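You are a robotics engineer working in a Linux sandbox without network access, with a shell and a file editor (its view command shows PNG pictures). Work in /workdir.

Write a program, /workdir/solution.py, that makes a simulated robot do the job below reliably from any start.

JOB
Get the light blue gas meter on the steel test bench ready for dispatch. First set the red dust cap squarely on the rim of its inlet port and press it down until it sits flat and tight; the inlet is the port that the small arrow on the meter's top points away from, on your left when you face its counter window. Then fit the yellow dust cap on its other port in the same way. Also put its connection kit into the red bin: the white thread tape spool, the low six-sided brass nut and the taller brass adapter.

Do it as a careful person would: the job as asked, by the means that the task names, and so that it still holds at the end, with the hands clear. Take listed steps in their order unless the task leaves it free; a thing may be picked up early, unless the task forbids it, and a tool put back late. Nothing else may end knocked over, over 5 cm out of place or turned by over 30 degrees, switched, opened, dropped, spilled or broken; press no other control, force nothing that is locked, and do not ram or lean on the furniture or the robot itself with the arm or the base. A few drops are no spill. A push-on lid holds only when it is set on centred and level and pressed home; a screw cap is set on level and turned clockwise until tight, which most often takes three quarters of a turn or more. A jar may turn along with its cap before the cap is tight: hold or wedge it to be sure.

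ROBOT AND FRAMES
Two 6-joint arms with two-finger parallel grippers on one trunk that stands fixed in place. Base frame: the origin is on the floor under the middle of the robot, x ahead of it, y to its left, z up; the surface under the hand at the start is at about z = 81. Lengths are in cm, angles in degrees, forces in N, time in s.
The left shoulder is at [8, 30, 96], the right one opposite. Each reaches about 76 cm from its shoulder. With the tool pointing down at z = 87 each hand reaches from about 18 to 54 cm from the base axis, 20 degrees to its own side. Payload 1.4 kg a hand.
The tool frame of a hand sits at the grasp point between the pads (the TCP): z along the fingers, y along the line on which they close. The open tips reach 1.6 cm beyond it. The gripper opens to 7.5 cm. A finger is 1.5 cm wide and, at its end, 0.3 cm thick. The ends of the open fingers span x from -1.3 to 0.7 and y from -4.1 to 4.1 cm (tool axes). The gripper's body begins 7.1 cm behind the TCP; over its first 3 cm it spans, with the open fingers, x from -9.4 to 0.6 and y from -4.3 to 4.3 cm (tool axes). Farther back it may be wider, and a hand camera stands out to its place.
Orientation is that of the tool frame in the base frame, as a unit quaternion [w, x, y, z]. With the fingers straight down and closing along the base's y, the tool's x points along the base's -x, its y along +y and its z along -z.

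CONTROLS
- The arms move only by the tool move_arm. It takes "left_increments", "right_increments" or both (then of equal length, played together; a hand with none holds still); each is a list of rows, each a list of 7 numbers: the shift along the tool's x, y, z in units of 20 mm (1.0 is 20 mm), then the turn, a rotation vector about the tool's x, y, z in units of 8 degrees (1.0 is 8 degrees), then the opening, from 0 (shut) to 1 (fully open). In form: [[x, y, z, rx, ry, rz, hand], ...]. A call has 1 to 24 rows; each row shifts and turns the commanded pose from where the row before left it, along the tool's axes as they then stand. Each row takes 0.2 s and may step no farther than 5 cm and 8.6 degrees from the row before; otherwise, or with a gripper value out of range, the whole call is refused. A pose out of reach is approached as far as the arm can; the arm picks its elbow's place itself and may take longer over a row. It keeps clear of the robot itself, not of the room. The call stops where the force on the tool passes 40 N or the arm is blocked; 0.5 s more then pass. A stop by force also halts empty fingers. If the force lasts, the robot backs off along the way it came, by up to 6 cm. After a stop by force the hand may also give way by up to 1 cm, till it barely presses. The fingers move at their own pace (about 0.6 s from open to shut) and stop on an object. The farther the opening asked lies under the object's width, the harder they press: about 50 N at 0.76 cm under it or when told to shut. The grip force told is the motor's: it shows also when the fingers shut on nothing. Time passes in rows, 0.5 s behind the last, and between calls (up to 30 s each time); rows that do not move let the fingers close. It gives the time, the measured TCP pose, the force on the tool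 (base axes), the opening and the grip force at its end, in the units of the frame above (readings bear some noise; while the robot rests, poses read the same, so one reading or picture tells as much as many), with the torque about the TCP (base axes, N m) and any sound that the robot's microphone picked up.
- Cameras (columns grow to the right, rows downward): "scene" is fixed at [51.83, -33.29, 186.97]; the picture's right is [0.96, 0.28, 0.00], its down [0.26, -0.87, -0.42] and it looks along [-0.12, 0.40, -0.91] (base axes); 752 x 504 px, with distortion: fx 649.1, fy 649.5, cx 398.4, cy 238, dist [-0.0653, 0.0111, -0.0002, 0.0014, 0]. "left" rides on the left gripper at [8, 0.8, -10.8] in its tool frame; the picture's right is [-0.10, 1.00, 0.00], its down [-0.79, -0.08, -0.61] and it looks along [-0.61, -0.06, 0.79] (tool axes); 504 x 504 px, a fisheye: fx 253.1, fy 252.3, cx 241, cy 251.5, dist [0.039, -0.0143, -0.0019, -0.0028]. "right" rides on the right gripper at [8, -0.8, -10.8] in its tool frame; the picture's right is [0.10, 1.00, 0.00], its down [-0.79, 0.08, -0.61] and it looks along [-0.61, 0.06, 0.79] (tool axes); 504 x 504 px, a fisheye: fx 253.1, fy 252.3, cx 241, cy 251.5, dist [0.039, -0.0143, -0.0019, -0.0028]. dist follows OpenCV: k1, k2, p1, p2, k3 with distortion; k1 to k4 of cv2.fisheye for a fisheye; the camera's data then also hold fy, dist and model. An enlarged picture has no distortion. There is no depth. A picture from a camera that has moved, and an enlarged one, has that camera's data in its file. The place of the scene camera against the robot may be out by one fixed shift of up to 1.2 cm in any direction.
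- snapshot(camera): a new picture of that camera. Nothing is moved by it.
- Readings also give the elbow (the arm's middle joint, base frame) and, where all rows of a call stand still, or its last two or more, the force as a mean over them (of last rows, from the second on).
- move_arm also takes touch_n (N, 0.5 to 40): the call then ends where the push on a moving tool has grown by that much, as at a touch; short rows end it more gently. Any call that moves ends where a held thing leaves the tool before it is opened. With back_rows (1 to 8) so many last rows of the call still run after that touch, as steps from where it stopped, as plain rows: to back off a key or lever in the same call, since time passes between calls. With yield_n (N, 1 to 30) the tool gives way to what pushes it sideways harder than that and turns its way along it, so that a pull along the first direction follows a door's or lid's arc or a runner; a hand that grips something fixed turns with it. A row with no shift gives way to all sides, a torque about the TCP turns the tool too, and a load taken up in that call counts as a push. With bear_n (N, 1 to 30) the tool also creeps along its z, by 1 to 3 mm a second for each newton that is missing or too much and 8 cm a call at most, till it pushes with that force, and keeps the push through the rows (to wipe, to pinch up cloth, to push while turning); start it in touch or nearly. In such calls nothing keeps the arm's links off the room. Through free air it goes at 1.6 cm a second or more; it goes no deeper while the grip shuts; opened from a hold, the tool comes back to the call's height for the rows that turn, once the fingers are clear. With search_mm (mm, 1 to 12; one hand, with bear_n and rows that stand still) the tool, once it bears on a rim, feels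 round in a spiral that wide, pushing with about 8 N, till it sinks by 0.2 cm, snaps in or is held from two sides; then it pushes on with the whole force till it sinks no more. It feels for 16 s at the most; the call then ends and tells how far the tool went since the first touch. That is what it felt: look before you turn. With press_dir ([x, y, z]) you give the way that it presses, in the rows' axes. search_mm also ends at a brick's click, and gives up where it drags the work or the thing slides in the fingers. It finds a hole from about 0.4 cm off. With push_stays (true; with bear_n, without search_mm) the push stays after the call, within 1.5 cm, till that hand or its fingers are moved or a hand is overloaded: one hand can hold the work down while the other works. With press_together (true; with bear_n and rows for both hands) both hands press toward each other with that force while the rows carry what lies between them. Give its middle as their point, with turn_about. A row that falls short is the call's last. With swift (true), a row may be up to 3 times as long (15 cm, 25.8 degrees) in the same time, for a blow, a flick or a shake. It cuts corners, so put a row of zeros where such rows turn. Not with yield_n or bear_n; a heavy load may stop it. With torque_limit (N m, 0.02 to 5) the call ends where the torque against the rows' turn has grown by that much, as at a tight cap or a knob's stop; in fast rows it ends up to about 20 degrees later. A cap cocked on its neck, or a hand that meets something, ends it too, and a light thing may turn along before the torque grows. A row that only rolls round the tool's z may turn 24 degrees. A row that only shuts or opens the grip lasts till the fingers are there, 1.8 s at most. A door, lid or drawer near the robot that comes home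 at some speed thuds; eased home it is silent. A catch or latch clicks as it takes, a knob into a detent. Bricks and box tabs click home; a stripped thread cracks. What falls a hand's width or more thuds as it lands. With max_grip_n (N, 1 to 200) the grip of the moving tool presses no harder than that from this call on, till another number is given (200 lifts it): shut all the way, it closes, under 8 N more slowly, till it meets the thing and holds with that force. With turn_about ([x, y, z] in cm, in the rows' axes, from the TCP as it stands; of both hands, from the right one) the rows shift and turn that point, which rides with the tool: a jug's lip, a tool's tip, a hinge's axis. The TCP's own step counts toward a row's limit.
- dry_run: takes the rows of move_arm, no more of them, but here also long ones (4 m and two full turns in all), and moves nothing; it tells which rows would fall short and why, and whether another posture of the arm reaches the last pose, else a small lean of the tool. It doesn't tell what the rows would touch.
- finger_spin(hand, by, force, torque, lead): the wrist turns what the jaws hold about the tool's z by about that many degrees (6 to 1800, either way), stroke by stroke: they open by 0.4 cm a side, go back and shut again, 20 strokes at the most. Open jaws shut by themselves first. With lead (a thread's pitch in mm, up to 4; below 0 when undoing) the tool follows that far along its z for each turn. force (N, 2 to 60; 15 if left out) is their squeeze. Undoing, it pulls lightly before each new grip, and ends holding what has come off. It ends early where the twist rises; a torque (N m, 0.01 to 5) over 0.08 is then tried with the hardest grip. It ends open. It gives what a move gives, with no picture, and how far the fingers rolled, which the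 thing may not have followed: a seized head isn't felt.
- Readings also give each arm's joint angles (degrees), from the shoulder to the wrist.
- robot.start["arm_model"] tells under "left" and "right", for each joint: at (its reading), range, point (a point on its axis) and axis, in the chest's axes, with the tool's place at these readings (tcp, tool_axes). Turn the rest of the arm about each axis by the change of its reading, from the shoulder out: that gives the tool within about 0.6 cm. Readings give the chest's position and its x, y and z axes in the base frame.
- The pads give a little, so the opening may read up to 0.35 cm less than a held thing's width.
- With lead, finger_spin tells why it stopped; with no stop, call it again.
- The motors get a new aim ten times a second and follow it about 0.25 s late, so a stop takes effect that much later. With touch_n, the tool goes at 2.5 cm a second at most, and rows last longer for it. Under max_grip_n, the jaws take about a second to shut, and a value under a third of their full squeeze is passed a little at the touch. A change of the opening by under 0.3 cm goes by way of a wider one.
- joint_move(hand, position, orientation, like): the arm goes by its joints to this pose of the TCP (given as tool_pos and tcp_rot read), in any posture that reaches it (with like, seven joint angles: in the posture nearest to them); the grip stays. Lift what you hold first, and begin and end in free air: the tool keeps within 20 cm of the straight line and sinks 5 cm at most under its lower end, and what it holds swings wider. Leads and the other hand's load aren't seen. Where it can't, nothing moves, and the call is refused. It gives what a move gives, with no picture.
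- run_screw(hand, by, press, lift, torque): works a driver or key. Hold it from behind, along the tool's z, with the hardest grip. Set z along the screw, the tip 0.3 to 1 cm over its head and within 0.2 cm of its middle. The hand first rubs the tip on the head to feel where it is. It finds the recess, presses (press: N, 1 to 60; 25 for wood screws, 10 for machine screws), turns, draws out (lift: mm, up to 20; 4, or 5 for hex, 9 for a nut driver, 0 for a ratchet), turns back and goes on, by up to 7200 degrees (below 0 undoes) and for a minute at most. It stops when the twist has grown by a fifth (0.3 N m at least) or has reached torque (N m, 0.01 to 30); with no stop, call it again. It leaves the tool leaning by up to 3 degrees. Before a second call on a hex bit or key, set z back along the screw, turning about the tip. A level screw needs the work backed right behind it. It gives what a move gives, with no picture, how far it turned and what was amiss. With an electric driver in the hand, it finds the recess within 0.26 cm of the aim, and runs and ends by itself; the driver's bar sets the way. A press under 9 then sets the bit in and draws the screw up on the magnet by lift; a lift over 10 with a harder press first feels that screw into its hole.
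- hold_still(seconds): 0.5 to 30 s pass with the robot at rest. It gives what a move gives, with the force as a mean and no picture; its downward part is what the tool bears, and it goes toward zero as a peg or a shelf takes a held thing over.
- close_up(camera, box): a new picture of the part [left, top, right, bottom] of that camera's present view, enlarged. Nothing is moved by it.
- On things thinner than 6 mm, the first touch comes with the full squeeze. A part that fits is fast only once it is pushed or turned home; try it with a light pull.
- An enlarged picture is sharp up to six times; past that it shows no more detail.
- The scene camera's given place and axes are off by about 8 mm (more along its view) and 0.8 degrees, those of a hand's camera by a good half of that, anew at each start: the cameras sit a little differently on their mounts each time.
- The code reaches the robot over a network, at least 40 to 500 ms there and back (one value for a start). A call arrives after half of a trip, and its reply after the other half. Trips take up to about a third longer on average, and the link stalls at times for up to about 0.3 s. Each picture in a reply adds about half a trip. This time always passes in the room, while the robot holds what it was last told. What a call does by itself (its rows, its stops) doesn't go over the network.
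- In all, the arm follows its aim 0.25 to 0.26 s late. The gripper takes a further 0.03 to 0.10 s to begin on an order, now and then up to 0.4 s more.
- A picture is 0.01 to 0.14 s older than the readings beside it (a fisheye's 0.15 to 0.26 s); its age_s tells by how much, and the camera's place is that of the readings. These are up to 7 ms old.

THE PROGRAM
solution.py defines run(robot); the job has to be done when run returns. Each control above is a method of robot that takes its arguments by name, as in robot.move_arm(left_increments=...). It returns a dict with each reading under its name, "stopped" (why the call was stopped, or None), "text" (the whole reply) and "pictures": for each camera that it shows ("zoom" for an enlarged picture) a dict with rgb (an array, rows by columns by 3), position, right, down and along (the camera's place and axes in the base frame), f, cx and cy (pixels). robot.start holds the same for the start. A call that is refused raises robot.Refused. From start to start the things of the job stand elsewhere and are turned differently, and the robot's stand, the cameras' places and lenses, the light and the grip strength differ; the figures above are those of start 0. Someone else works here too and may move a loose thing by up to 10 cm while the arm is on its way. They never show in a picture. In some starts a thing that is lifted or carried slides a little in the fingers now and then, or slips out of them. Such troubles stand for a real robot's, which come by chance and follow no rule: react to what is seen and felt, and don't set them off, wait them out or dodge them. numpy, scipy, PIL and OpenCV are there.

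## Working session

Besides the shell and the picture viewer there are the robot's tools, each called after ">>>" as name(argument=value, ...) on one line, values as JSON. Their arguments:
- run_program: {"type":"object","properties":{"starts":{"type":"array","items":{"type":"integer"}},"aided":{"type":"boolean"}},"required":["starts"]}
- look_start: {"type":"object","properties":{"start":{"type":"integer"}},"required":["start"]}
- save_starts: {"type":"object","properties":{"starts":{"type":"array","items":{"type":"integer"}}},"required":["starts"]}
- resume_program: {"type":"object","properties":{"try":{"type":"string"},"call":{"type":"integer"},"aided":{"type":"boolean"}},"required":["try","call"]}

Start 0 reads:
time: 0.0
left_tool_pos: [39.35, 29.97, 88.83]
left_tcp_rot: [-0.008, 0.004, 1.0, 0.003]
left_contact_force: [-0.6, -1.1, -0.5]
left_moment: [0.01, 0.01, -0.03]
left_opening: 7.48
left_grip_force: 0.0
left_joint angles: [0.3, 26.6, 0.0, 92.8, 61.5, 90.4, -0.2]
left_elbow: [19.67, 29.69, 119.68]
right_tool_pos: [39.76, -29.92, 88.45]
right_tcp_rot: [0.001, -0.005, 1.0, -0.003]
right_contact_force: [0.3, 0.4, 0.2]
right_moment: [0.0, 0.0, -0.03]
right_opening: 7.5
right_grip_force: 0.1
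right_joint angles: [0.3, 26.8, 0.0, 93.3, 59.8, 90.4, -0.2]
right_elbow: [19.86, -29.83, 119.48]
chest position: [0.01, -0.01, 96.01]
chest axes: [[1.0, 0.0, 0.0], [0.0, 1.0, 0.0], [0.0, 0.0, 1.0]]
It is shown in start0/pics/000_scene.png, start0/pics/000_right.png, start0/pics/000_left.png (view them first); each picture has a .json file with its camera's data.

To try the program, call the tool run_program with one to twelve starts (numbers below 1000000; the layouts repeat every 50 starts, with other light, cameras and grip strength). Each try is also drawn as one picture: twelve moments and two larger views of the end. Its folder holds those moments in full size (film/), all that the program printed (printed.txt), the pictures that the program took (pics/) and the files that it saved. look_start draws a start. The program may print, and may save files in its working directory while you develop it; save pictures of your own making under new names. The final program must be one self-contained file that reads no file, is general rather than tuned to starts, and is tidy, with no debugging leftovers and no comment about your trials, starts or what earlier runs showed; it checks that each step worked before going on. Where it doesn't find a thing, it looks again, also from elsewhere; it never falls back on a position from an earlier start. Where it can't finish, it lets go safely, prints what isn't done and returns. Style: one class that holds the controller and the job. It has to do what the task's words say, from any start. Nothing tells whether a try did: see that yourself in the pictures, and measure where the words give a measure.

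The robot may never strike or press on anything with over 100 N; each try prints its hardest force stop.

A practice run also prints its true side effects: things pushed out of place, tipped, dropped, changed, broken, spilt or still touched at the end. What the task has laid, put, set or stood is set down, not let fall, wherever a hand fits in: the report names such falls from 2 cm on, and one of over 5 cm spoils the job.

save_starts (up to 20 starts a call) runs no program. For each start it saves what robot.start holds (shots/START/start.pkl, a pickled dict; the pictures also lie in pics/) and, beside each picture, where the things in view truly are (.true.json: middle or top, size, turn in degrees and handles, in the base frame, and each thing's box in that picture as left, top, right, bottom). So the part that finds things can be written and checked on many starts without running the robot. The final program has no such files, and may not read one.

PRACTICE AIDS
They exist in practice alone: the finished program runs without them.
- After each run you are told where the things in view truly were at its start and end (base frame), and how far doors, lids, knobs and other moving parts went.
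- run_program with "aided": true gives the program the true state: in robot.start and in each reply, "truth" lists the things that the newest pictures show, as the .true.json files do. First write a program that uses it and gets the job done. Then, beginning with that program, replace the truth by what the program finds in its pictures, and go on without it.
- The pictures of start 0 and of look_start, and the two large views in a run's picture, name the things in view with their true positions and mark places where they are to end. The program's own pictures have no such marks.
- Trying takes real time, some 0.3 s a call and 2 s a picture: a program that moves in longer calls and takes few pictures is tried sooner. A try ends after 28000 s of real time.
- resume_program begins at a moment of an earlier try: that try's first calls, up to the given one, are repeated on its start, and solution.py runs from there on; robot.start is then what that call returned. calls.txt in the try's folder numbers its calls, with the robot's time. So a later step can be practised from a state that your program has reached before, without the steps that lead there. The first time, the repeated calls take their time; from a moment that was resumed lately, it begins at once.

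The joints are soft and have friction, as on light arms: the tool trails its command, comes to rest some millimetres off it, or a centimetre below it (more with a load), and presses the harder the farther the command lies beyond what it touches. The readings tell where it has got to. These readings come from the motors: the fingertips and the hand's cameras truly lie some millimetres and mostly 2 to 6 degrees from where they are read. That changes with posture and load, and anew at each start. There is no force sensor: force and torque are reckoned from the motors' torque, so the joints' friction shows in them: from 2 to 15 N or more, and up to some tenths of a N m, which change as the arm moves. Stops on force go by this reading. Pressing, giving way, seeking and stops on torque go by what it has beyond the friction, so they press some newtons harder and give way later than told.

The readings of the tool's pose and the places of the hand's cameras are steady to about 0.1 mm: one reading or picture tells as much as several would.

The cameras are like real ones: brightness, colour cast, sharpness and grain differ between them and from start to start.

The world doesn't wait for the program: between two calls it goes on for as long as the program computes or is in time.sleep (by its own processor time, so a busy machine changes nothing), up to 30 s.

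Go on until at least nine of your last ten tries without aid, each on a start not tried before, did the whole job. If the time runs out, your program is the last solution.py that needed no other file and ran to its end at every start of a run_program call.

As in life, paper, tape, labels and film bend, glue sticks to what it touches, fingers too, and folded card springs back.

```bash
cd /workdir; ls -laR . | head -50; cat start0/pics/*.json; nproc; free -g; python3 -c "import numpy, scipy, cv2, sys; print(sys.version, numpy.__version__, scipy.__version__, cv2.__version__)"; pip list 2>/dev/null
```

```text
.:
total 16
drwxr-xr-x  4 agent agent 4096 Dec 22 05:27 .
drwxr-xr-x 22 root  root  4096 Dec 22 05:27 ..
drwxr-xr-x  2 agent agent 4096 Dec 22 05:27 pics
drwxr-xr-x  3 agent agent 4096 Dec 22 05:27 start0

./pics:
total 8
drwxr-xr-x 2 agent agent 4096 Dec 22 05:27 .
drwxr-xr-x 4 agent agent 4096 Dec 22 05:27 ..

./start0:
total 12
drwxr-xr-x 3 agent agent 4096 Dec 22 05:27 .
drwxr-xr-x 4 agent agent 4096 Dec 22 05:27 ..
drwxr-xr-x 2 agent agent 4096 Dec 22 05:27 pics

./start0/pics:
total 1164
drwxr-xr-x 2 agent agent   4096 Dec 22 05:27 .
drwxr-xr-x 3 agent agent   4096 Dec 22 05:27 ..
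-rw-r--r-- 1 agent agent    272 Jan  1  1970 000_left.json
-rw-r--r-- 1 agent agent 327888 Jan  1  1970 000_left.png
-rw-r--r-- 1 agent agent    272 Jan  1  1970 000_right.json
-rw-r--r-- 1 agent agent 323191 Jan  1  1970 000_right.png
-rw-r--r-- 1 agent agent    274 Jan  1  1970 000_scene.json
-rw-r--r-- 1 agent agent 512102 Jan  1  1970 000_scene.png
{"position": [31.49, 30.83, 99.77], "right": [0.1073, 0.9942, 0.0061], "down": [0.7957, -0.0895, 0.5989], "along": [0.596, -0.0593, -0.8008], "f": 253.1, "cx": 241.0, "cy": 251.5, "fy": 252.3, "dist": [0.039, -0.0143, -0.0019, -0.0028], "model": "fisheye", "age_s": 0.207}{"position": [31.8, -30.67, 99.21], "right": [-0.1068, 0.9943, -0.006], "down": [0.7854, 0.0881, 0.6128], "along": [0.6098, 0.0607, -0.7902], "f": 253.1, "cx": 241.0, "cy": 251.5, "fy": 252.3, "dist": [0.039, -0.0143, -0.0019, -0.0028], "model": "fisheye", "age_s": 0.253}{"position": [51.83, -33.29, 186.97], "right": [0.9597, 0.281, 0.0], "down": [0.2555, -0.8725, -0.4166], "along": [-0.1171, 0.3998, -0.9091], "f": 649.1, "cx": 398.4, "cy": 238.0, "fy": 649.5, "dist": [-0.0653, 0.0111, -0.0002, 0.0014, 0], "model": "radial", "age_s": 0.104}2
               total        used        free      shared  buff/cache   available
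Mem:               3           0           3           0           0           3
Swap:              0           0           0
3.13.15 (main, Aug  5 2026, 12:25:43) [GCC 15.3.0] 2.3.5 1.16.1 4.12.0
```

View /workdir/start0/pics/000_scene.png

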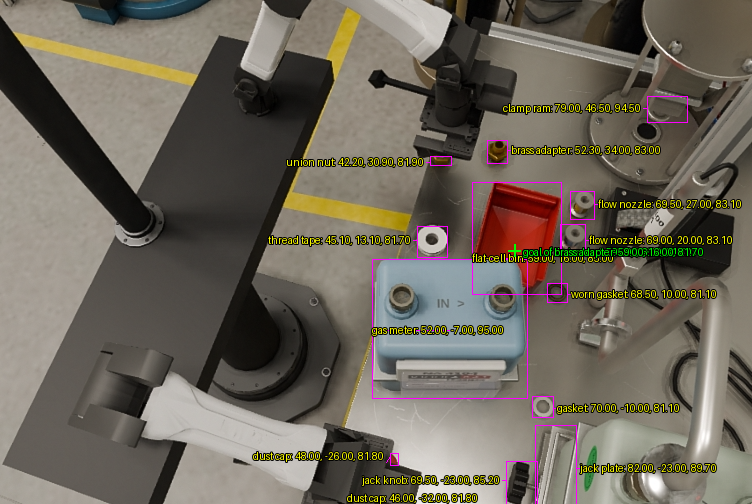

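View /workdir/start0/pics/000_left.png

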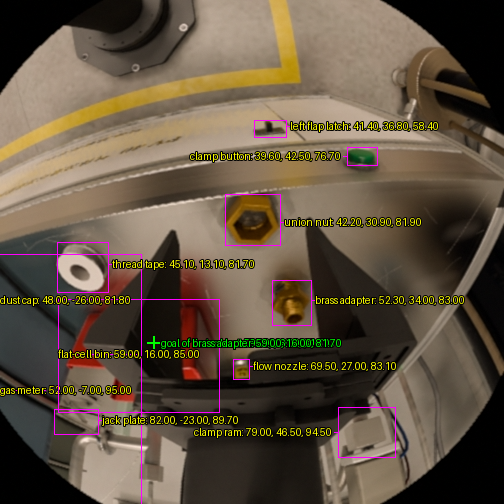

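View /workdir/start0/pics/000_right.png

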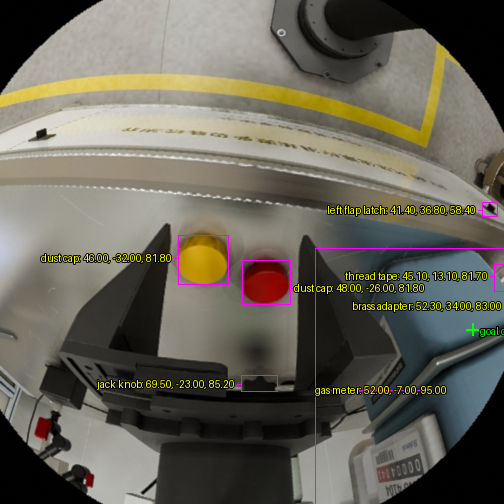

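>>> save_starts(starts=[0,1,2,3,4,5,6,7,8,9,10,11,12,13,14,15,16,17,18,19])

```text
shots/0: start.pkl, pics/000_scene.true.json, pics/000_right.true.json, pics/000_left.true.json
shots/1: start.pkl, pics/000_scene.true.json, pics/000_right.true.json, pics/000_left.true.json
shots/2: start.pkl, pics/000_scene.true.json, pics/000_right.true.json, pics/000_left.true.json
shots/3: start.pkl, pics/000_scene.true.json, pics/000_right.true.json, pics/000_left.true.json
shots/4: start.pkl, pics/000_scene.true.json, pics/000_right.true.json, pics/000_left.true.json
shots/5: start.pkl, pics/000_scene.true.json, pics/000_right.true.json, pics/000_left.true.json
shots/6: start.pkl, pics/000_scene.true.json, pics/000_right.true.json, pics/000_left.true.json
shots/7: start.pkl, pics/000_scene.true.json, pics/000_right.true.json, pics/000_left.true.json
shots/8: start.pkl, pics/000_scene.true.json, pics/000_right.true.json, pics/000_left.true.json
shots/9: start.pkl, pics/000_scene.true.json, pics/000_right.true.json, pics/000_left.true.json
shots/10: start.pkl, pics/000_scene.true.json, pics/000_right.true.json, pics/000_left.true.json
shots/11: start.pkl, pics/000_scene.true.json, pics/000_right.true.json, pics/000_left.true.json
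shots/12: start.pkl, pics/000_scene.true.json, pics/000_right.true.json, pics/000_left.true.json
shots/13: start.pkl, pics/000_scene.true.json, pics/000_right.true.json, pics/000_left.true.json
shots/14: start.pkl, pics/000_scene.true.json, pics/000_right.true.json, pics/000_left.true.json
shots/15: start.pkl, pics/000_scene.true.json, pics/000_right.true.json, pics/000_left.true.json
shots/16: start.pkl, pics/000_scene.true.json, pics/000_right.true.json, pics/000_left.true.json
shots/17: start.pkl, pics/000_scene.true.json, pics/000_right.true.json, pics/000_left.true.json
shots/18: start.pkl, pics/000_scene.true.json, pics/000_right.true.json, pics/000_left.true.json
shots/19: start.pkl, pics/000_scene.true.json, pics/000_right.true.json, pics/000_left.true.json
```

```bash
cd /workdir; ls -la shots/0 shots/0/pics; python3 -c "
import json,pickle
for c in ['scene','left','right']:
    d=json.load(open(f'shots/0/pics/000_{c}.true.json'))
    print(c)
    for t in (d if isinstance(d,list) else d.items()): print('  ',t)
s=pickle.load(open('shots/0/start.pkl','rb'))
for k,v in s.items():
    if k=='pictures':
        for c,p in v.items(): print(c,{a:(b if a!='rgb' else b.shape) for a,b in p.items()})
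    else: print(k,':',v)
"
```

```text
shots/0:
total 2616
drwxr-xr-x  3 agent agent    4096 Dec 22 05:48 .
drwxr-xr-x 22 agent agent    4096 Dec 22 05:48 ..
drwxr-xr-x  2 agent agent    4096 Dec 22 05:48 pics
-rw-r--r--  1 agent agent 2666076 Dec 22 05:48 start.pkl

shots/0/pics:
total 1152
drwxr-xr-x 2 agent agent   4096 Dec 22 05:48 .
drwxr-xr-x 3 agent agent   4096 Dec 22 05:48 ..
-rw-r--r-- 1 agent agent    272 Jan  1  1970 000_left.json
-rw-r--r-- 1 agent agent 318962 Jan  1  1970 000_left.png
-rw-r--r-- 1 agent agent   2652 Jan  1  1970 000_left.true.json
-rw-r--r-- 1 agent agent    272 Jan  1  1970 000_right.json
-rw-r--r-- 1 agent agent 321973 Jan  1  1970 000_right.png
-rw-r--r-- 1 agent agent   2540 Jan  1  1970 000_right.true.json
-rw-r--r-- 1 agent agent    274 Jan  1  1970 000_scene.json
-rw-r--r-- 1 agent agent 502760 Jan  1  1970 000_scene.png
-rw-r--r-- 1 agent agent   2742 Jan  1  1970 000_scene.true.json
scene
   ('time_s', 0.0)
   ('things', [{'name': 'gas meter', 'centre': [52.0, -7.0, 95.0], 'size': [21.4, 18.6, 28.0], 'yaw': 16.0, 'tilt': 0, 'foot_top_z': [81.0, 109.0], 'box': [372, 259, 527, 398]}, {'name': 'thread tape', 'centre': [45.1, 13.1, 81.7], 'size': [5.4, 5.4, 1.5], 'yaw': 47.0, 'tilt': 0, 'foot_top_z': [81.0, 82.5], 'box': [417, 226, 447, 257]}, {'name': 'flat-cell bin', 'centre': [59.0, 16.0, 85.0], 'size': [12.0, 16.0, 8.0], 'yaw': 0.0, 'tilt': 0, 'foot_top_z': [81.0, 89.0], 'handles': [[59.0, 8.3, 85.0]], 'box': [472, 182, 561, 294]}, {'name': 'union nut', 'centre': [42.2, 30.9, 81.9], 'size': [4.4, 3.8, 1.8], 'yaw': -73.0, 'tilt': 0, 'foot_top_z': [81.0, 82.8], 'box': [430, 156, 451, 165]}, {'name': 'brass adapter', 'centre': [52.3, 34.0, 83.0], 'size': [4.0, 3.5, 4.0], 'yaw': -51.0, 'tilt': 0, 'foot_top_z': [81.0, 85.0], 'box': [487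, 140, 507, 163]}, {'name': 'dust cap', 'centre': [46.0, -32.0, 81.8], 'size': [4.3, 4.3, 1.6], 'yaw': -90.0, 'tilt': 0, 'foot_top_z': [81.0, 82.6], 'box': [347, 508, 366, 513]}, {'name': 'dust cap', 'centre': [48.0, -26.0, 81.8], 'size': [4.3, 4.3, 1.6], 'yaw': -90.0, 'tilt': 0, 'foot_top_z': [81.0, 82.6], 'box': [390, 453, 398, 465]}, {'name': 'clamp button', 'centre': [39.6, 42.5, 76.7], 'handles': [[38.9, 42.5, 76.7]], 'moves': 'slides', 'axis': [1.0, 0.0, 0.0], 'now': -0.0, 'shut_open': [0.0, 0.4]}, {'name': 'jack knob', 'centre': [69.5, -23.0, 85.2], 'handles': [[68.0, -23.0, 85.2]], 'moves': 'turns', 'axis': [1.0, 0.0, 0.0], 'pivot': [70.2, -23.0, 85.2], 'now': 1079.3, 'shut_open': [0.0, 1080.0], 'box': [506, 461, 537, 505]}, {'name': 'flow nozzle', 'centre': [69.5, 27.0, 83.1], 'size': [3.4, 3.4, 4.2], 'yaw': -90.0, 'tilt': 0, 'foot_top_z': [81.0, 85.2], 'box': [570, 191, 594, 219]}, {'name': 'left flap latch', 'centre': [41.4, 36.8, 58.4], 'handles': [[39.8, 35.8, 58.4]], 'moves': 'slides', 'axis': [0.0, -1.0, 0.0], 'now': 0.0, 'shut_open': [0.0, 2.0]}, {'name': 'flow nozzle', 'centre': [69.0, 20.0, 83.1], 'size': [3.4, 3.4, 4.2], 'yaw': -70.0, 'tilt': 0, 'foot_top_z': [81.0, 85.2], 'box': [560, 224, 585, 251]}, {'name': 'worn gasket', 'centre': [68.5, 10.0, 81.1], 'size': [3.5, 3.5, 0.2], 'yaw': -90.0, 'tilt': 0, 'foot_top_z': [81.0, 81.2], 'box': [547, 283, 567, 302]}, {'name': 'gasket', 'centre': [70.0, -10.0, 81.1], 'size': [3.4, 3.4, 0.3], 'yaw': -90.0, 'tilt': 0, 'foot_top_z': [81.0, 81.3], 'box': [532, 396, 553, 417]}, {'name': 'jack plate', 'centre': [82.0, -23.0, 89.7], 'moves': 'slides', 'axis': [0.0, 0.0, 1.0], 'now': 2.4, 'shut_open': [0.0, 2.4], 'box': [535, 425, 576, 513]}, {'name': 'clamp ram', 'centre': [79.0, 46.5, 94.5], 'moves': 'slides', 'axis':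 [0.0, 0.0, -1.0], 'now': 0.0, 'shut_open': [-0.1, 3.4], 'box': [647, 96, 687, 122]}])
left
   ('time_s', 0.0)
   ('things', [{'name': 'gas meter', 'centre': [52.0, -7.0, 95.0], 'size': [21.4, 18.6, 28.0], 'yaw': 16.0, 'tilt': 0, 'foot_top_z': [81.0, 109.0], 'box': [-50, 254, 141, 530]}, {'name': 'thread tape', 'centre': [45.1, 13.1, 81.7], 'size': [5.4, 5.4, 1.5], 'yaw': 47.0, 'tilt': 0, 'foot_top_z': [81.0, 82.5], 'box': [57, 242, 108, 292]}, {'name': 'flat-cell bin', 'centre': [59.0, 16.0, 85.0], 'size': [12.0, 16.0, 8.0], 'yaw': 0.0, 'tilt': 0, 'foot_top_z': [81.0, 89.0], 'handles': [[59.0, 8.3, 85.0]], 'box': [58, 299, 219, 412]}, {'name': 'union nut', 'centre': [42.2, 30.9, 81.9], 'size': [4.4, 3.8, 1.8], 'yaw': -73.0, 'tilt': 0, 'foot_top_z': [81.0, 82.8], 'box': [225, 194, 280, 245]}, {'name': 'brass adapter', 'centre': [52.3, 34.0, 83.0], 'size': [4.0, 3.5, 4.0], 'yaw': -51.0, 'tilt': 0, 'foot_top_z': [81.0, 85.0], 'box': [272, 280, 311, 325]}, {'name': 'dust cap', 'centre': [46.0, -32.0, 81.8], 'size': [4.3, 4.3, 1.6], 'yaw': -90.0, 'tilt': 0, 'foot_top_z': [81.0, 82.6]}, {'name': 'dust cap', 'centre': [48.0, -26.0, 81.8], 'size': [4.3, 4.3, 1.6], 'yaw': -90.0, 'tilt': 0, 'foot_top_z': [81.0, 82.6], 'box': [-49, 286, -45, 294]}, {'name': 'clamp button', 'centre': [39.6, 42.5, 76.7], 'handles': [[38.9, 42.5, 76.7]], 'moves': 'slides', 'axis': [1.0, 0.0, 0.0], 'now': -0.0, 'shut_open': [0.0, 0.4], 'box': [347, 147, 377, 165]}, {'name': 'jack knob', 'centre': [69.5, -23.0, 85.2], 'handles': [[68.0, -23.0, 85.2]], 'moves': 'turns', 'axis': [1.0, 0.0, 0.0], 'pivot': [70.2, -23.0, 85.2], 'now': 1079.3, 'shut_open': [0.0, 1080.0]}, {'name': 'flow nozzle', 'centre': [69.5, 27.0, 83.1], 'size': [3.4, 3.4, 4.2], 'yaw': -90.0, 'tilt': 0, 'foot_top_z': [81.0, 85.2], 'box':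 [233, 359, 249, 379]}, {'name': 'left flap latch', 'centre': [41.4, 36.8, 58.4], 'handles': [[39.8, 35.8, 58.4]], 'moves': 'slides', 'axis': [0.0, -1.0, 0.0], 'now': 0.0, 'shut_open': [0.0, 2.0], 'box': [254, 120, 286, 137]}, {'name': 'flow nozzle', 'centre': [69.0, 20.0, 83.1], 'size': [3.4, 3.4, 4.2], 'yaw': -70.0, 'tilt': 0, 'foot_top_z': [81.0, 85.2]}, {'name': 'worn gasket', 'centre': [68.5, 10.0, 81.1], 'size': [3.5, 3.5, 0.2], 'yaw': -90.0, 'tilt': 0, 'foot_top_z': [81.0, 81.2]}, {'name': 'gasket', 'centre': [70.0, -10.0, 81.1], 'size': [3.4, 3.4, 0.3], 'yaw': -90.0, 'tilt': 0, 'foot_top_z': [81.0, 81.3]}, {'name': 'jack plate', 'centre': [82.0, -23.0, 89.7], 'moves': 'slides', 'axis': [0.0, 0.0, 1.0], 'now': 2.4, 'shut_open': [0.0, 2.4], 'box': [54, 409, 98, 434]}, {'name': 'clamp ram', 'centre': [79.0, 46.5, 94.5], 'moves': 'slides', 'axis': [0.0, 0.0, -1.0], 'now': 0.0, 'shut_open': [-0.1, 3.4], 'box': [338, 407, 395, 457]}])
right
   ('time_s', 0.0)
   ('things', [{'name': 'gas meter', 'centre': [52.0, -7.0, 95.0], 'size': [21.4, 18.6, 28.0], 'yaw': 16.0, 'tilt': 0, 'foot_top_z': [81.0, 109.0], 'box': [315, 248, 532, 535]}, {'name': 'thread tape', 'centre': [45.1, 13.1, 81.7], 'size': [5.4, 5.4, 1.5], 'yaw': 47.0, 'tilt': 0, 'foot_top_z': [81.0, 82.5], 'box': [494, 264, 515, 291]}, {'name': 'flat-cell bin', 'centre': [59.0, 16.0, 85.0], 'size': [12.0, 16.0, 8.0], 'yaw': 0.0, 'tilt': 0, 'foot_top_z': [81.0, 89.0], 'handles': [[59.0, 8.3, 85.0]]}, {'name': 'union nut', 'centre': [42.2, 30.9, 81.9], 'size': [4.4, 3.8, 1.8], 'yaw': -73.0, 'tilt': 0, 'foot_top_z': [81.0, 82.8]}, {'name': 'brass adapter', 'centre': [52.3, 34.0, 83.0], 'size': [4.0, 3.5, 4.0], 'yaw': -51.0, 'tilt': 0, 'foot_top_z': [81.0, 85.0], 'box': [514, 298, 529, 320]}, {'name': 'dust cap', 'centre':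 [46.0, -32.0, 81.8], 'size': [4.3, 4.3, 1.6], 'yaw': -90.0, 'tilt': 0, 'foot_top_z': [81.0, 82.6], 'box': [178, 235, 228, 284]}, {'name': 'dust cap', 'centre': [48.0, -26.0, 81.8], 'size': [4.3, 4.3, 1.6], 'yaw': -90.0, 'tilt': 0, 'foot_top_z': [81.0, 82.6], 'box': [242, 260, 290, 304]}, {'name': 'clamp button', 'centre': [39.6, 42.5, 76.7], 'handles': [[38.9, 42.5, 76.7]], 'moves': 'slides', 'axis': [1.0, 0.0, 0.0], 'now': -0.0, 'shut_open': [0.0, 0.4]}, {'name': 'jack knob', 'centre': [69.5, -23.0, 85.2], 'handles': [[68.0, -23.0, 85.2]], 'moves': 'turns', 'axis': [1.0, 0.0, 0.0], 'pivot': [70.2, -23.0, 85.2], 'now': 1079.3, 'shut_open': [0.0, 1080.0], 'box': [241, 375, 277, 391]}, {'name': 'flow nozzle', 'centre': [69.5, 27.0, 83.1], 'size': [3.4, 3.4, 4.2], 'yaw': -90.0, 'tilt': 0, 'foot_top_z': [81.0, 85.2]}, {'name': 'left flap latch', 'centre': [41.4, 36.8, 58.4], 'handles': [[39.8, 35.8, 58.4]], 'moves': 'slides', 'axis': [0.0, -1.0, 0.0], 'now': 0.0, 'shut_open': [0.0, 2.0], 'box': [482, 202, 497, 216]}, {'name': 'flow nozzle', 'centre': [69.0, 20.0, 83.1], 'size': [3.4, 3.4, 4.2], 'yaw': -70.0, 'tilt': 0, 'foot_top_z': [81.0, 85.2]}, {'name': 'worn gasket', 'centre': [68.5, 10.0, 81.1], 'size': [3.5, 3.5, 0.2], 'yaw': -90.0, 'tilt': 0, 'foot_top_z': [81.0, 81.2]}, {'name': 'gasket', 'centre': [70.0, -10.0, 81.1], 'size': [3.4, 3.4, 0.3], 'yaw': -90.0, 'tilt': 0, 'foot_top_z': [81.0, 81.3]}, {'name': 'jack plate', 'centre': [82.0, -23.0, 89.7], 'moves': 'slides', 'axis': [0.0, 0.0, 1.0], 'now': 2.4, 'shut_open': [0.0, 2.4]}, {'name': 'clamp ram', 'centre': [79.0, 46.5, 94.5], 'moves': 'slides', 'axis': [0.0, 0.0, -1.0], 'now': 0.0, 'shut_open': [-0.1, 3.4]}])
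stopped : None
text : time: 0.0
left_tool_pos: [39.35, 29.97, 88.83]
left_tcp_rot: [-0.008, 0.004, 1.0, 0.003]
left_contact_force: [-0.6, -1.1, -0.5]
left_moment: [0.01, 0.01, -0.03]
left_opening: 7.48
left_grip_force: 0.0
left_joint angles: [0.3, 26.6, 0.0, 92.8, 61.5, 90.4, -0.2]
left_elbow: [19.67, 29.69, 119.68]
right_tool_pos: [39.76, -29.92, 88.45]
right_tcp_rot: [0.001, -0.005, 1.0, -0.003]
right_contact_force: [0.3, 0.4, 0.2]
right_moment: [0.0, 0.0, -0.03]
right_opening: 7.5
right_grip_force: 0.1
right_joint angles: [0.3, 26.8, 0.0, 93.3, 59.8, 90.4, -0.2]
right_elbow: [19.86, -29.83, 119.48]
chest position: [0.01, -0.01, 96.01]
chest axes: [[1.0, 0.0, 0.0], [0.0, 1.0, 0.0], [0.0, 0.0, 1.0]]
time : 0.0
left_tool_pos : [39.35, 29.97, 88.83]
left_tcp_rot : [-0.008, 0.004, 1.0, 0.003]
left_contact_force : [-0.6, -1.1, -0.5]
left_moment : [0.01, 0.01, -0.03]
left_opening : 7.48
left_grip_force : 0.0
left_joint angles : [0.3, 26.6, 0.0, 92.8, 61.5, 90.4, -0.2]
left_elbow : [19.67, 29.69, 119.68]
right_tool_pos : [39.76, -29.92, 88.45]
right_tcp_rot : [0.001, -0.005, 1.0, -0.003]
right_contact_force : [0.3, 0.4, 0.2]
right_moment : [0.0, 0.0, -0.03]
right_opening : 7.5
right_grip_force : 0.1
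right_joint angles : [0.3, 26.8, 0.0, 93.3, 59.8, 90.4, -0.2]
right_elbow : [19.86, -29.83, 119.48]
chest position : [0.01, -0.01, 96.01]
chest axes : [[1.0, 0.0, 0.0], [0.0, 1.0, 0.0], [0.0, 0.0, 1.0]]
scene {'position': array([ 51.83, -33.29, 186.97]), 'right': array([0.9597, 0.281 , 0.    ]), 'down': array([ 0.2555, -0.8725, -0.4166]), 'along': array([-0.1171,  0.3998, -0.9091]), 'f': 649.1, 'cx': 398.4, 'cy': 238.0, 'fy': 649.5, 'dist': array([-0.0653,  0.0111, -0.0002,  0.0014,  0.    ]), 'model': 'radial', 'age_s': 0.104, 'rgb': (504, 752, 3)}
right {'position': array([ 31.8 , -30.67,  99.21]), 'right': array([-0.1068,  0.9943, -0.006 ]), 'down': array([0.7854, 0.0881, 0.6128]), 'along': array([ 0.6098,  0.0607, -0.7902]), 'f': 253.1, 'cx': 241.0, 'cy': 251.5, 'fy': 252.3, 'dist': array([ 0.039 , -0.0143, -0.0019, -0.0028]), 'model': 'fisheye', 'age_s': 0.253, 'rgb': (504, 504, 3)}
left {'position': array([31.49, 30.83, 99.77]), 'right': array([0.1073, 0.9942, 0.0061]), 'down': array([ 0.7957, -0.0895,  0.5989]), 'along': array([ 0.596 , -0.0593, -0.8008]), 'f': 253.1, 'cx': 241.0, 'cy': 251.5, 'fy': 252.3, 'dist': array([ 0.039 , -0.0143, -0.0019, -0.0028]), 'model': 'fisheye', 'age_s': 0.207, 'rgb': (504, 504, 3)}
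arm_model : {'left': {'at': [0.25, 26.65, 0.0, 92.76, 61.48, 90.38, -0.25], 'range': [[-148.0, 173.0], [-88.0, 118.0], [0.0, 0.0], [2.0, 175.0], [-88.0, 88.0], [2.0, 178.0], [-118.0, 118.0]], 'point': [[6.0, 30.0, -4.09], [8.0, 29.99, 0.0], [8.0, 29.99, 0.0], [19.84, 29.94, 23.6], [44.13, 29.83, 16.79], [47.96, 29.82, 9.33], [43.96, 29.86, 5.86]], 'axis': [[0.0, 0.0, -1.0], [0.0044, 1.0, 0.0], [0.0, 0.0, 0.0], [0.0044, 1.0, 0.0], [0.0044, 1.0, 0.0], [0.9999, -0.0044, -0.0154], [0.0154, -0.0067, 0.9999]], 'slides': [False, False, False, False, False, False, False], 'tcp': [39.36, 29.98, -7.17], 'tool_axes': [[-0.9998, 0.0086, 0.0155], [0.0087, 0.9999, 0.0066], [-0.0154, 0.0067, -0.9999]]}, 'right': {'at': [0.35, 26.79, 0.0, 93.27, 59.84, 90.4, -0.24], 'range': [[-148.0, 173.0], [-88.0, 118.0], [0.0, 0.0], [2.0, 175.0], [-88.0, 88.0], [2.0, 178.0], [-118.0, 118.0]], 'point': [[6.0, -30.0, -4.09], [8.0, -29.99, 0.0], [8.0, -29.99, 0.0], [19.9, -29.91, 23.57], [44.11, -29.77, 16.49], [48.07, -29.75, 9.09], [44.13, -29.79, 5.56]], 'axis': [[0.0, 0.0, 1.0], [-0.0061, 1.0, 0.0], [0.0, 0.0, 0.0], [-0.0061, 1.0, 0.0], [-0.0061, 1.0, 0.0], [-1.0, -0.0061, -0.0018], [0.0018, -0.0069, -1.0]], 'slides': [False, False, False, False, False, False, False], 'tcp': [39.75, -29.93, -7.55], 'tool_axes': [[-0.9999, -0.0103, -0.0017], [-0.0103, 0.9999, -0.0069], [0.0018, -0.0069, -1.0]]}}
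```

```bash
cd /workdir; python3 -c "
import json,pickle,numpy as np
for i in range(20):
    d=json.load(open(f'shots/{i}/pics/000_scene.true.json'))
    s=pickle.load(open(f'shots/{i}/start.pkl','rb'))
    print(i, 'cam',s['pictures']['scene']['position'], s['left_tool_pos'], s['right_tool_pos'], s['chest position'])
    for t in d['things']:
        if t['name'] in ('gas meter','thread tape','flat-cell bin','union nut','brass adapter','dust cap'):
            print('    ',t['name'],t['centre'],t['size'],t['yaw'])
from PIL import Image
for k in range(0,20,4):
    im=Image.new('RGB',(752*2,504*2))
    for j in range(4):
        im.paste(Image.open(f'shots/{k+j}/pics/000_scene.png'),((j%2)*752,(j//2)*504))
    im.save(f'/tmp/m{k}.png')
"
```

```text
0 cam [ 51.83 -33.29 186.97] [39.35, 29.97, 88.83] [39.76, -29.92, 88.45] [0.01, -0.01, 96.01]
     gas meter [52.0, -7.0, 95.0] [21.4, 18.6, 28.0] 16.0
     thread tape [45.1, 13.1, 81.7] [5.4, 5.4, 1.5] 47.0
     flat-cell bin [59.0, 16.0, 85.0] [12.0, 16.0, 8.0] 0.0
     union nut [42.2, 30.9, 81.9] [4.4, 3.8, 1.8] -73.0
     brass adapter [52.3, 34.0, 83.0] [4.0, 3.5, 4.0] -51.0
     dust cap [46.0, -32.0, 81.8] [4.3, 4.3, 1.6] -90.0
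     dust cap [48.0, -26.0, 81.8] [4.3, 4.3, 1.6] -90.0
1 cam [ 39.02  21.48 201.28] [39.39, 30.29, 88.81] [39.83, -29.72, 88.43] [-0.0, 0.01, 96.0]
     gas meter [58.1, -2.9, 95.0] [21.4, 18.6, 28.0] 76.0
     thread tape [50.0, 26.2, 81.7] [5.4, 5.4, 1.5] 50.0
     flat-cell bin [64.0, 27.2, 85.0] [12.0, 16.0, 8.0] 0.0
     union nut [52.3, 49.8, 81.9] [4.4, 3.8, 1.8] -156.0
     brass adapter [65.0, 40.3, 83.0] [4.0, 3.5, 4.0] -158.0
     dust cap [51.0, -32.0, 81.8] [4.3, 4.3, 1.6] -90.0
     dust cap [53.0, -26.0, 81.8] [4.3, 4.3, 1.6] -90.0
2 cam [ 24.73  42.83 226.43] [39.77, 29.79, 88.52] [39.37, -30.04, 88.47] [0.01, -0.02, 95.99]
     gas meter [62.2, 0.3, 95.0] [21.4, 18.6, 28.0] -179.0
     thread tape [51.1, 15.5, 81.7] [5.4, 5.4, 1.5] -147.0
     flat-cell bin [64.0, 23.3, 85.0] [12.0, 16.0, 8.0] 0.0
     union nut [58.7, 39.9, 81.9] [4.4, 3.8, 1.8] 55.0
     brass adapter [51.4, 45.8, 83.0] [4.0, 3.5, 4.0] -44.0
     dust cap [51.0, -32.0, 81.8] [4.3, 4.3, 1.6] -90.0
     dust cap [53.0, -26.0, 81.8] [4.3, 4.3, 1.6] -90.0
3 cam [ 83.06  40.72 224.1 ] [39.7, 30.02, 88.59] [39.93, -30.06, 88.45] [-0.01, -0.0, 96.0]
     gas meter [51.7, -2.4, 95.0] [21.4, 18.6, 28.0] 160.0
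     thread tape [43.0, 35.6, 81.7] [5.4, 5.4, 1.5] 131.0
     flat-cell bin [61.9, 25.0, 85.0] [12.0, 16.0, 8.0] 0.0
     union nut [48.5, 22.3, 81.9] [4.4, 3.8, 1.8] -84.0
     brass adapter [47.2, 48.7, 83.0] [4.0, 3.5, 4.0] -55.0
     dust cap [46.0, -27.0, 81.8] [4.3, 4.3, 1.6] -90.0
     dust cap [48.0, -21.0, 81.8] [4.3, 4.3, 1.6] -90.0
4 cam [ 52.92  -8.84 197.51] [39.69, 29.97, 88.46] [39.5, -29.97, 88.45] [0.01, 0.01, 96.0]
     gas meter [59.5, -13.7, 95.0] [21.4, 18.6, 28.0] -62.0
     thread tape [54.3, 11.3, 81.7] [5.4, 5.4, 1.5] -158.0
     flat-cell bin [66.6, 14.6, 85.0] [12.0, 16.0, 8.0] 174.0
     union nut [53.9, 26.1, 81.9] [4.4, 3.8, 1.8] -67.0
     brass adapter [66.1, 37.7, 83.0] [4.0, 3.5, 4.0] 116.0
     dust cap [56.0, -37.0, 81.8] [4.3, 4.3, 1.6] -90.0
     dust cap [58.0, -31.0, 81.8] [4.3, 4.3, 1.6] -90.0
5 cam [ 87.2  -17.18 221.3 ] [39.73, 30.15, 88.48] [39.66, -30.09, 88.41] [0.01, -0.01, 95.99]
     gas meter [58.5, -11.1, 95.0] [21.4, 18.6, 28.0] -90.0
     thread tape [47.7, 10.5, 81.7] [5.4, 5.4, 1.5] 102.0
     flat-cell bin [61.7, 13.4, 85.0] [12.0, 16.0, 8.0] -9.0
     union nut [48.4, 33.4, 81.9] [4.4, 3.8, 1.8] 49.0
     brass adapter [67.6, 25.9, 83.0] [4.0, 3.5, 4.0] 21.0
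     dust cap [51.0, -32.0, 81.8] [4.3, 4.3, 1.6] -90.0
     dust cap [53.0, -26.0, 81.8] [4.3, 4.3, 1.6] -90.0
6 cam [ 62.09  24.79 198.22] [39.81, 29.67, 88.48] [39.77, -30.18, 88.44] [-0.01, -0.0, 96.0]
     gas meter [59.1, -4.3, 95.0] [21.4, 18.6, 28.0] 157.0
     thread tape [50.5, 23.6, 81.7] [5.4, 5.4, 1.5] -15.0
     flat-cell bin [63.0, 30.3, 85.0] [12.0, 16.0, 8.0] -179.0
     union nut [51.4, 38.0, 81.9] [4.4, 3.8, 1.8] -60.0
     brass adapter [47.7, 48.2, 83.0] [4.0, 3.5, 4.0] -41.0
     dust cap [51.0, -32.0, 81.8] [4.3, 4.3, 1.6] -90.0
     dust cap [53.0, -26.0, 81.8] [4.3, 4.3, 1.6] -90.0
7 cam [ 50.25  13.25 198.41] [39.84, 30.36, 88.48] [39.81, -30.07, 88.44] [0.01, -0.01, 95.99]
     gas meter [58.5, -10.5, 95.0] [21.4, 18.6, 28.0] -90.0
     thread tape [50.9, 9.4, 81.7] [5.4, 5.4, 1.5] 60.0
     flat-cell bin [63.4, 10.7, 85.0] [12.0, 16.0, 8.0] 3.0
     union nut [62.4, 28.2, 81.9] [4.4, 3.8, 1.8] -163.0
     brass adapter [64.1, 42.6, 83.0] [4.0, 3.5, 4.0] -40.0
     dust cap [51.0, -32.0, 81.8] [4.3, 4.3, 1.6] -90.0
     dust cap [53.0, -26.0, 81.8] [4.3, 4.3, 1.6] -90.0
8 cam [ 68.95  -3.44 192.87] [39.83, 29.93, 88.55] [30.6, -30.24, 88.44] [0.0, -0.0, 96.01]
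     gas meter [49.5, -13.4, 95.0] [21.4, 18.6, 28.0] 92.0
     thread tape [45.7, 16.9, 81.7] [5.4, 5.4, 1.5] 159.0
     flat-cell bin [59.0, 9.7, 85.0] [12.0, 16.0, 8.0] 0.0
     union nut [58.7, 22.7, 81.9] [4.4, 3.8, 1.8] 12.0
     brass adapter [55.1, 36.1, 83.0] [4.0, 3.5, 4.0] 163.0
     dust cap [46.0, -37.0, 81.8] [4.3, 4.3, 1.6] -90.0
     dust cap [48.0, -31.0, 81.8] [4.3, 4.3, 1.6] -90.0
9 cam [ 47.2   -1.59 204.79] [39.79, 30.07, 88.57] [39.77, -30.1, 88.47] [0.03, 0.0, 95.99]
     gas meter [53.6, 2.7, 95.0] [21.4, 18.6, 28.0] -106.0
     thread tape [50.7, 20.2, 81.7] [5.4, 5.4, 1.5] -171.0
     flat-cell bin [63.1, 29.6, 85.0] [12.0, 16.0, 8.0] 180.0
     union nut [49.7, 32.6, 81.9] [4.4, 3.8, 1.8] -63.0
     brass adapter [57.0, 56.4, 83.0] [4.0, 3.5, 4.0] -54.0
     dust cap [51.0, -32.0, 81.8] [4.3, 4.3, 1.6] -90.0
     dust cap [53.0, -26.0, 81.8] [4.3, 4.3, 1.6] -90.0
10 cam [ 67.66 -11.04 188.61] [39.91, 30.24, 88.51] [39.7, -30.25, 88.42] [0.01, 0.01, 96.0]
     gas meter [63.7, -10.3, 95.0] [21.4, 18.6, 28.0] -92.0
     thread tape [51.7, 5.6, 81.7] [5.4, 5.4, 1.5] 10.0
     flat-cell bin [62.4, 18.6, 85.0] [12.0, 16.0, 8.0] -179.0
     union nut [52.9, 17.7, 81.9] [4.4, 3.8, 1.8] -86.0
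     brass adapter [48.2, 31.0, 83.0] [4.0, 3.5, 4.0] -125.0
     dust cap [51.0, -32.0, 81.8] [4.3, 4.3, 1.6] -90.0
     dust cap [53.0, -26.0, 81.8] [4.3, 4.3, 1.6] -90.0
11 cam [ 77.15  11.93 192.56] [39.44, 30.08, 89.27] [39.39, -29.72, 88.46] [-0.01, 0.0, 96.02]
     gas meter [59.2, -12.5, 95.0] [21.4, 18.6, 28.0] -71.0
     thread tape [52.9, 15.3, 81.7] [5.4, 5.4, 1.5] -59.0
     flat-cell bin [64.0, 11.5, 85.0] [12.0, 16.0, 8.0] 0.0
     union nut [53.3, 27.6, 81.9] [4.4, 3.8, 1.8] 83.0
     brass adapter [51.4, 40.6, 83.0] [4.0, 3.5, 4.0] -177.0
     dust cap [53.0, -31.0, 81.8] [4.3, 4.3, 1.6] -90.0
     dust cap [51.0, -37.0, 81.8] [4.3, 4.3, 1.6] -90.0
12 cam [ 73.1   22.93 227.72] [39.77, 29.97, 88.51] [39.58, -29.95, 88.45] [0.01, 0.0, 95.99]
     gas meter [51.7, -6.9, 95.0] [21.4, 18.6, 28.0] -136.0
     thread tape [48.5, 24.4, 81.7] [5.4, 5.4, 1.5] 66.0
     flat-cell bin [61.9, 20.0, 85.0] [12.0, 16.0, 8.0] 0.0
     union nut [46.2, 35.4, 81.9] [4.4, 3.8, 1.8] -9.0
     brass adapter [52.7, 41.1, 83.0] [4.0, 3.5, 4.0] -83.0
     dust cap [46.0, -32.0, 81.8] [4.3, 4.3, 1.6] -90.0
     dust cap [48.0, -26.0, 81.8] [4.3, 4.3, 1.6] -90.0
13 cam [ 69.43  -5.36 196.88] [39.74, 29.98, 88.46] [39.59, -29.98, 88.44] [-0.01, 0.01, 95.99]
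     gas meter [56.4, 1.6, 95.0] [21.4, 18.6, 28.0] 167.0
     thread tape [48.7, 22.8, 81.7] [5.4, 5.4, 1.5] -178.0
     flat-cell bin [61.2, 25.0, 85.0] [12.0, 16.0, 8.0] 0.0
     union nut [47.3, 30.1, 81.9] [4.4, 3.8, 1.8] -94.0
     brass adapter [52.1, 51.8, 83.0] [4.0, 3.5, 4.0] -126.0
     dust cap [51.0, -27.0, 81.8] [4.3, 4.3, 1.6] -90.0
     dust cap [53.0, -21.0, 81.8] [4.3, 4.3, 1.6] -90.0
14 cam [ 16.11  40.56 224.75] [39.93, 29.81, 88.57] [39.68, -30.09, 88.39] [-0.01, -0.02, 96.0]
     gas meter [52.3, -8.0, 95.0] [21.4, 18.6, 28.0] 47.0
     thread tape [44.9, 16.7, 81.7] [5.4, 5.4, 1.5] -126.0
     flat-cell bin [57.4, 16.5, 85.0] [12.0, 16.0, 8.0] -170.0
     union nut [57.4, 32.6, 81.9] [4.4, 3.8, 1.8] 0.0
     brass adapter [46.6, 43.9, 83.0] [4.0, 3.5, 4.0] -25.0
     dust cap [46.0, -32.0, 81.8] [4.3, 4.3, 1.6] -90.0
     dust cap [48.0, -26.0, 81.8] [4.3, 4.3, 1.6] -90.0
15 cam [ 85.43 -25.12 226.54] [39.56, 29.68, 88.83] [39.78, -30.1, 88.44] [0.02, -0.01, 95.99]
     gas meter [51.8, 0.8, 95.0] [21.4, 18.6, 28.0] -158.0
     thread tape [46.4, 22.0, 81.7] [5.4, 5.4, 1.5] 93.0
     flat-cell bin [59.0, 23.5, 85.0] [12.0, 16.0, 8.0] 0.0
     union nut [49.2, 32.9, 81.9] [4.4, 3.8, 1.8] 15.0
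     brass adapter [53.6, 50.4, 83.0] [4.0, 3.5, 4.0] -122.0
     dust cap [46.0, -32.0, 81.8] [4.3, 4.3, 1.6] -90.0
     dust cap [48.0, -26.0, 81.8] [4.3, 4.3, 1.6] -90.0
16 cam [ 29.79  15.47 195.7 ] [39.84, 29.72, 88.58] [39.77, -30.29, 88.45] [0.01, 0.01, 96.0]
     gas meter [49.4, -10.6, 95.0] [21.4, 18.6, 28.0] -12.0
     thread tape [46.6, 6.3, 81.7] [5.4, 5.4, 1.5] -3.0
     flat-cell bin [59.0, 16.4, 85.0] [12.0, 16.0, 8.0] 0.0
     union nut [46.1, 21.9, 81.9] [4.4, 3.8, 1.8] -141.0
     brass adapter [58.8, 39.9, 83.0] [4.0, 3.5, 4.0] -163.0
     dust cap [46.0, -32.0, 81.8] [4.3, 4.3, 1.6] -90.0
     dust cap [48.0, -26.0, 81.8] [4.3, 4.3, 1.6] -90.0
17 cam [ 66.49   5.96 195.28] [39.82, 29.95, 88.55] [39.78, -30.25, 88.43] [-0.01, -0.01, 95.97]
     gas meter [55.5, -4.7, 95.0] [21.4, 18.6, 28.0] 52.0
     thread tape [49.0, 16.1, 81.7] [5.4, 5.4, 1.5] 42.0
     flat-cell bin [60.2, 20.0, 85.0] [12.0, 16.0, 8.0] 0.0
     union nut [50.2, 29.1, 81.9] [4.4, 3.8, 1.8] 92.0
     brass adapter [52.8, 41.7, 83.0] [4.0, 3.5, 4.0] 165.0
     dust cap [51.0, -32.0, 81.8] [4.3, 4.3, 1.6] -90.0
     dust cap [53.0, -26.0, 81.8] [4.3, 4.3, 1.6] -90.0
18 cam [ 40.25 -14.25 192.81] [39.84, 30.01, 88.57] [30.7, -30.03, 88.48] [-0.01, 0.01, 96.0]
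     gas meter [57.0, -17.6, 95.0] [21.4, 18.6, 28.0] 180.0
     thread tape [51.8, 6.4, 81.7] [5.4, 5.4, 1.5] 35.0
     flat-cell bin [64.0, 7.1, 85.0] [12.0, 16.0, 8.0] -3.0
     union nut [61.8, 27.2, 81.9] [4.4, 3.8, 1.8] -176.0
     brass adapter [49.4, 23.8, 83.0] [4.0, 3.5, 4.0] 107.0
     dust cap [51.0, -37.0, 81.8] [4.3, 4.3, 1.6] -90.0
     dust cap [53.0, -31.0, 81.8] [4.3, 4.3, 1.6] -90.0
19 cam [ 46.72  34.54 201.33] [39.41, 30.17, 89.3] [39.69, -29.84, 88.44] [-0.01, 0.01, 96.01]
     gas meter [56.7, -2.2, 95.0] [21.4, 18.6, 28.0] 44.0
     thread tape [51.8, 45.2, 81.7] [5.4, 5.4, 1.5] 102.0
     flat-cell bin [64.0, 31.2, 85.0] [12.0, 16.0, 8.0] 0.0
     union nut [62.1, 45.3, 81.9] [4.4, 3.8, 1.8] -29.0
     brass adapter [47.6, 57.2, 83.0] [4.0, 3.5, 4.0] 29.0
     dust cap [51.0, -27.0, 81.8] [4.3, 4.3, 1.6] -90.0
     dust cap [53.0, -21.0, 81.8] [4.3, 4.3, 1.6] -90.0
```

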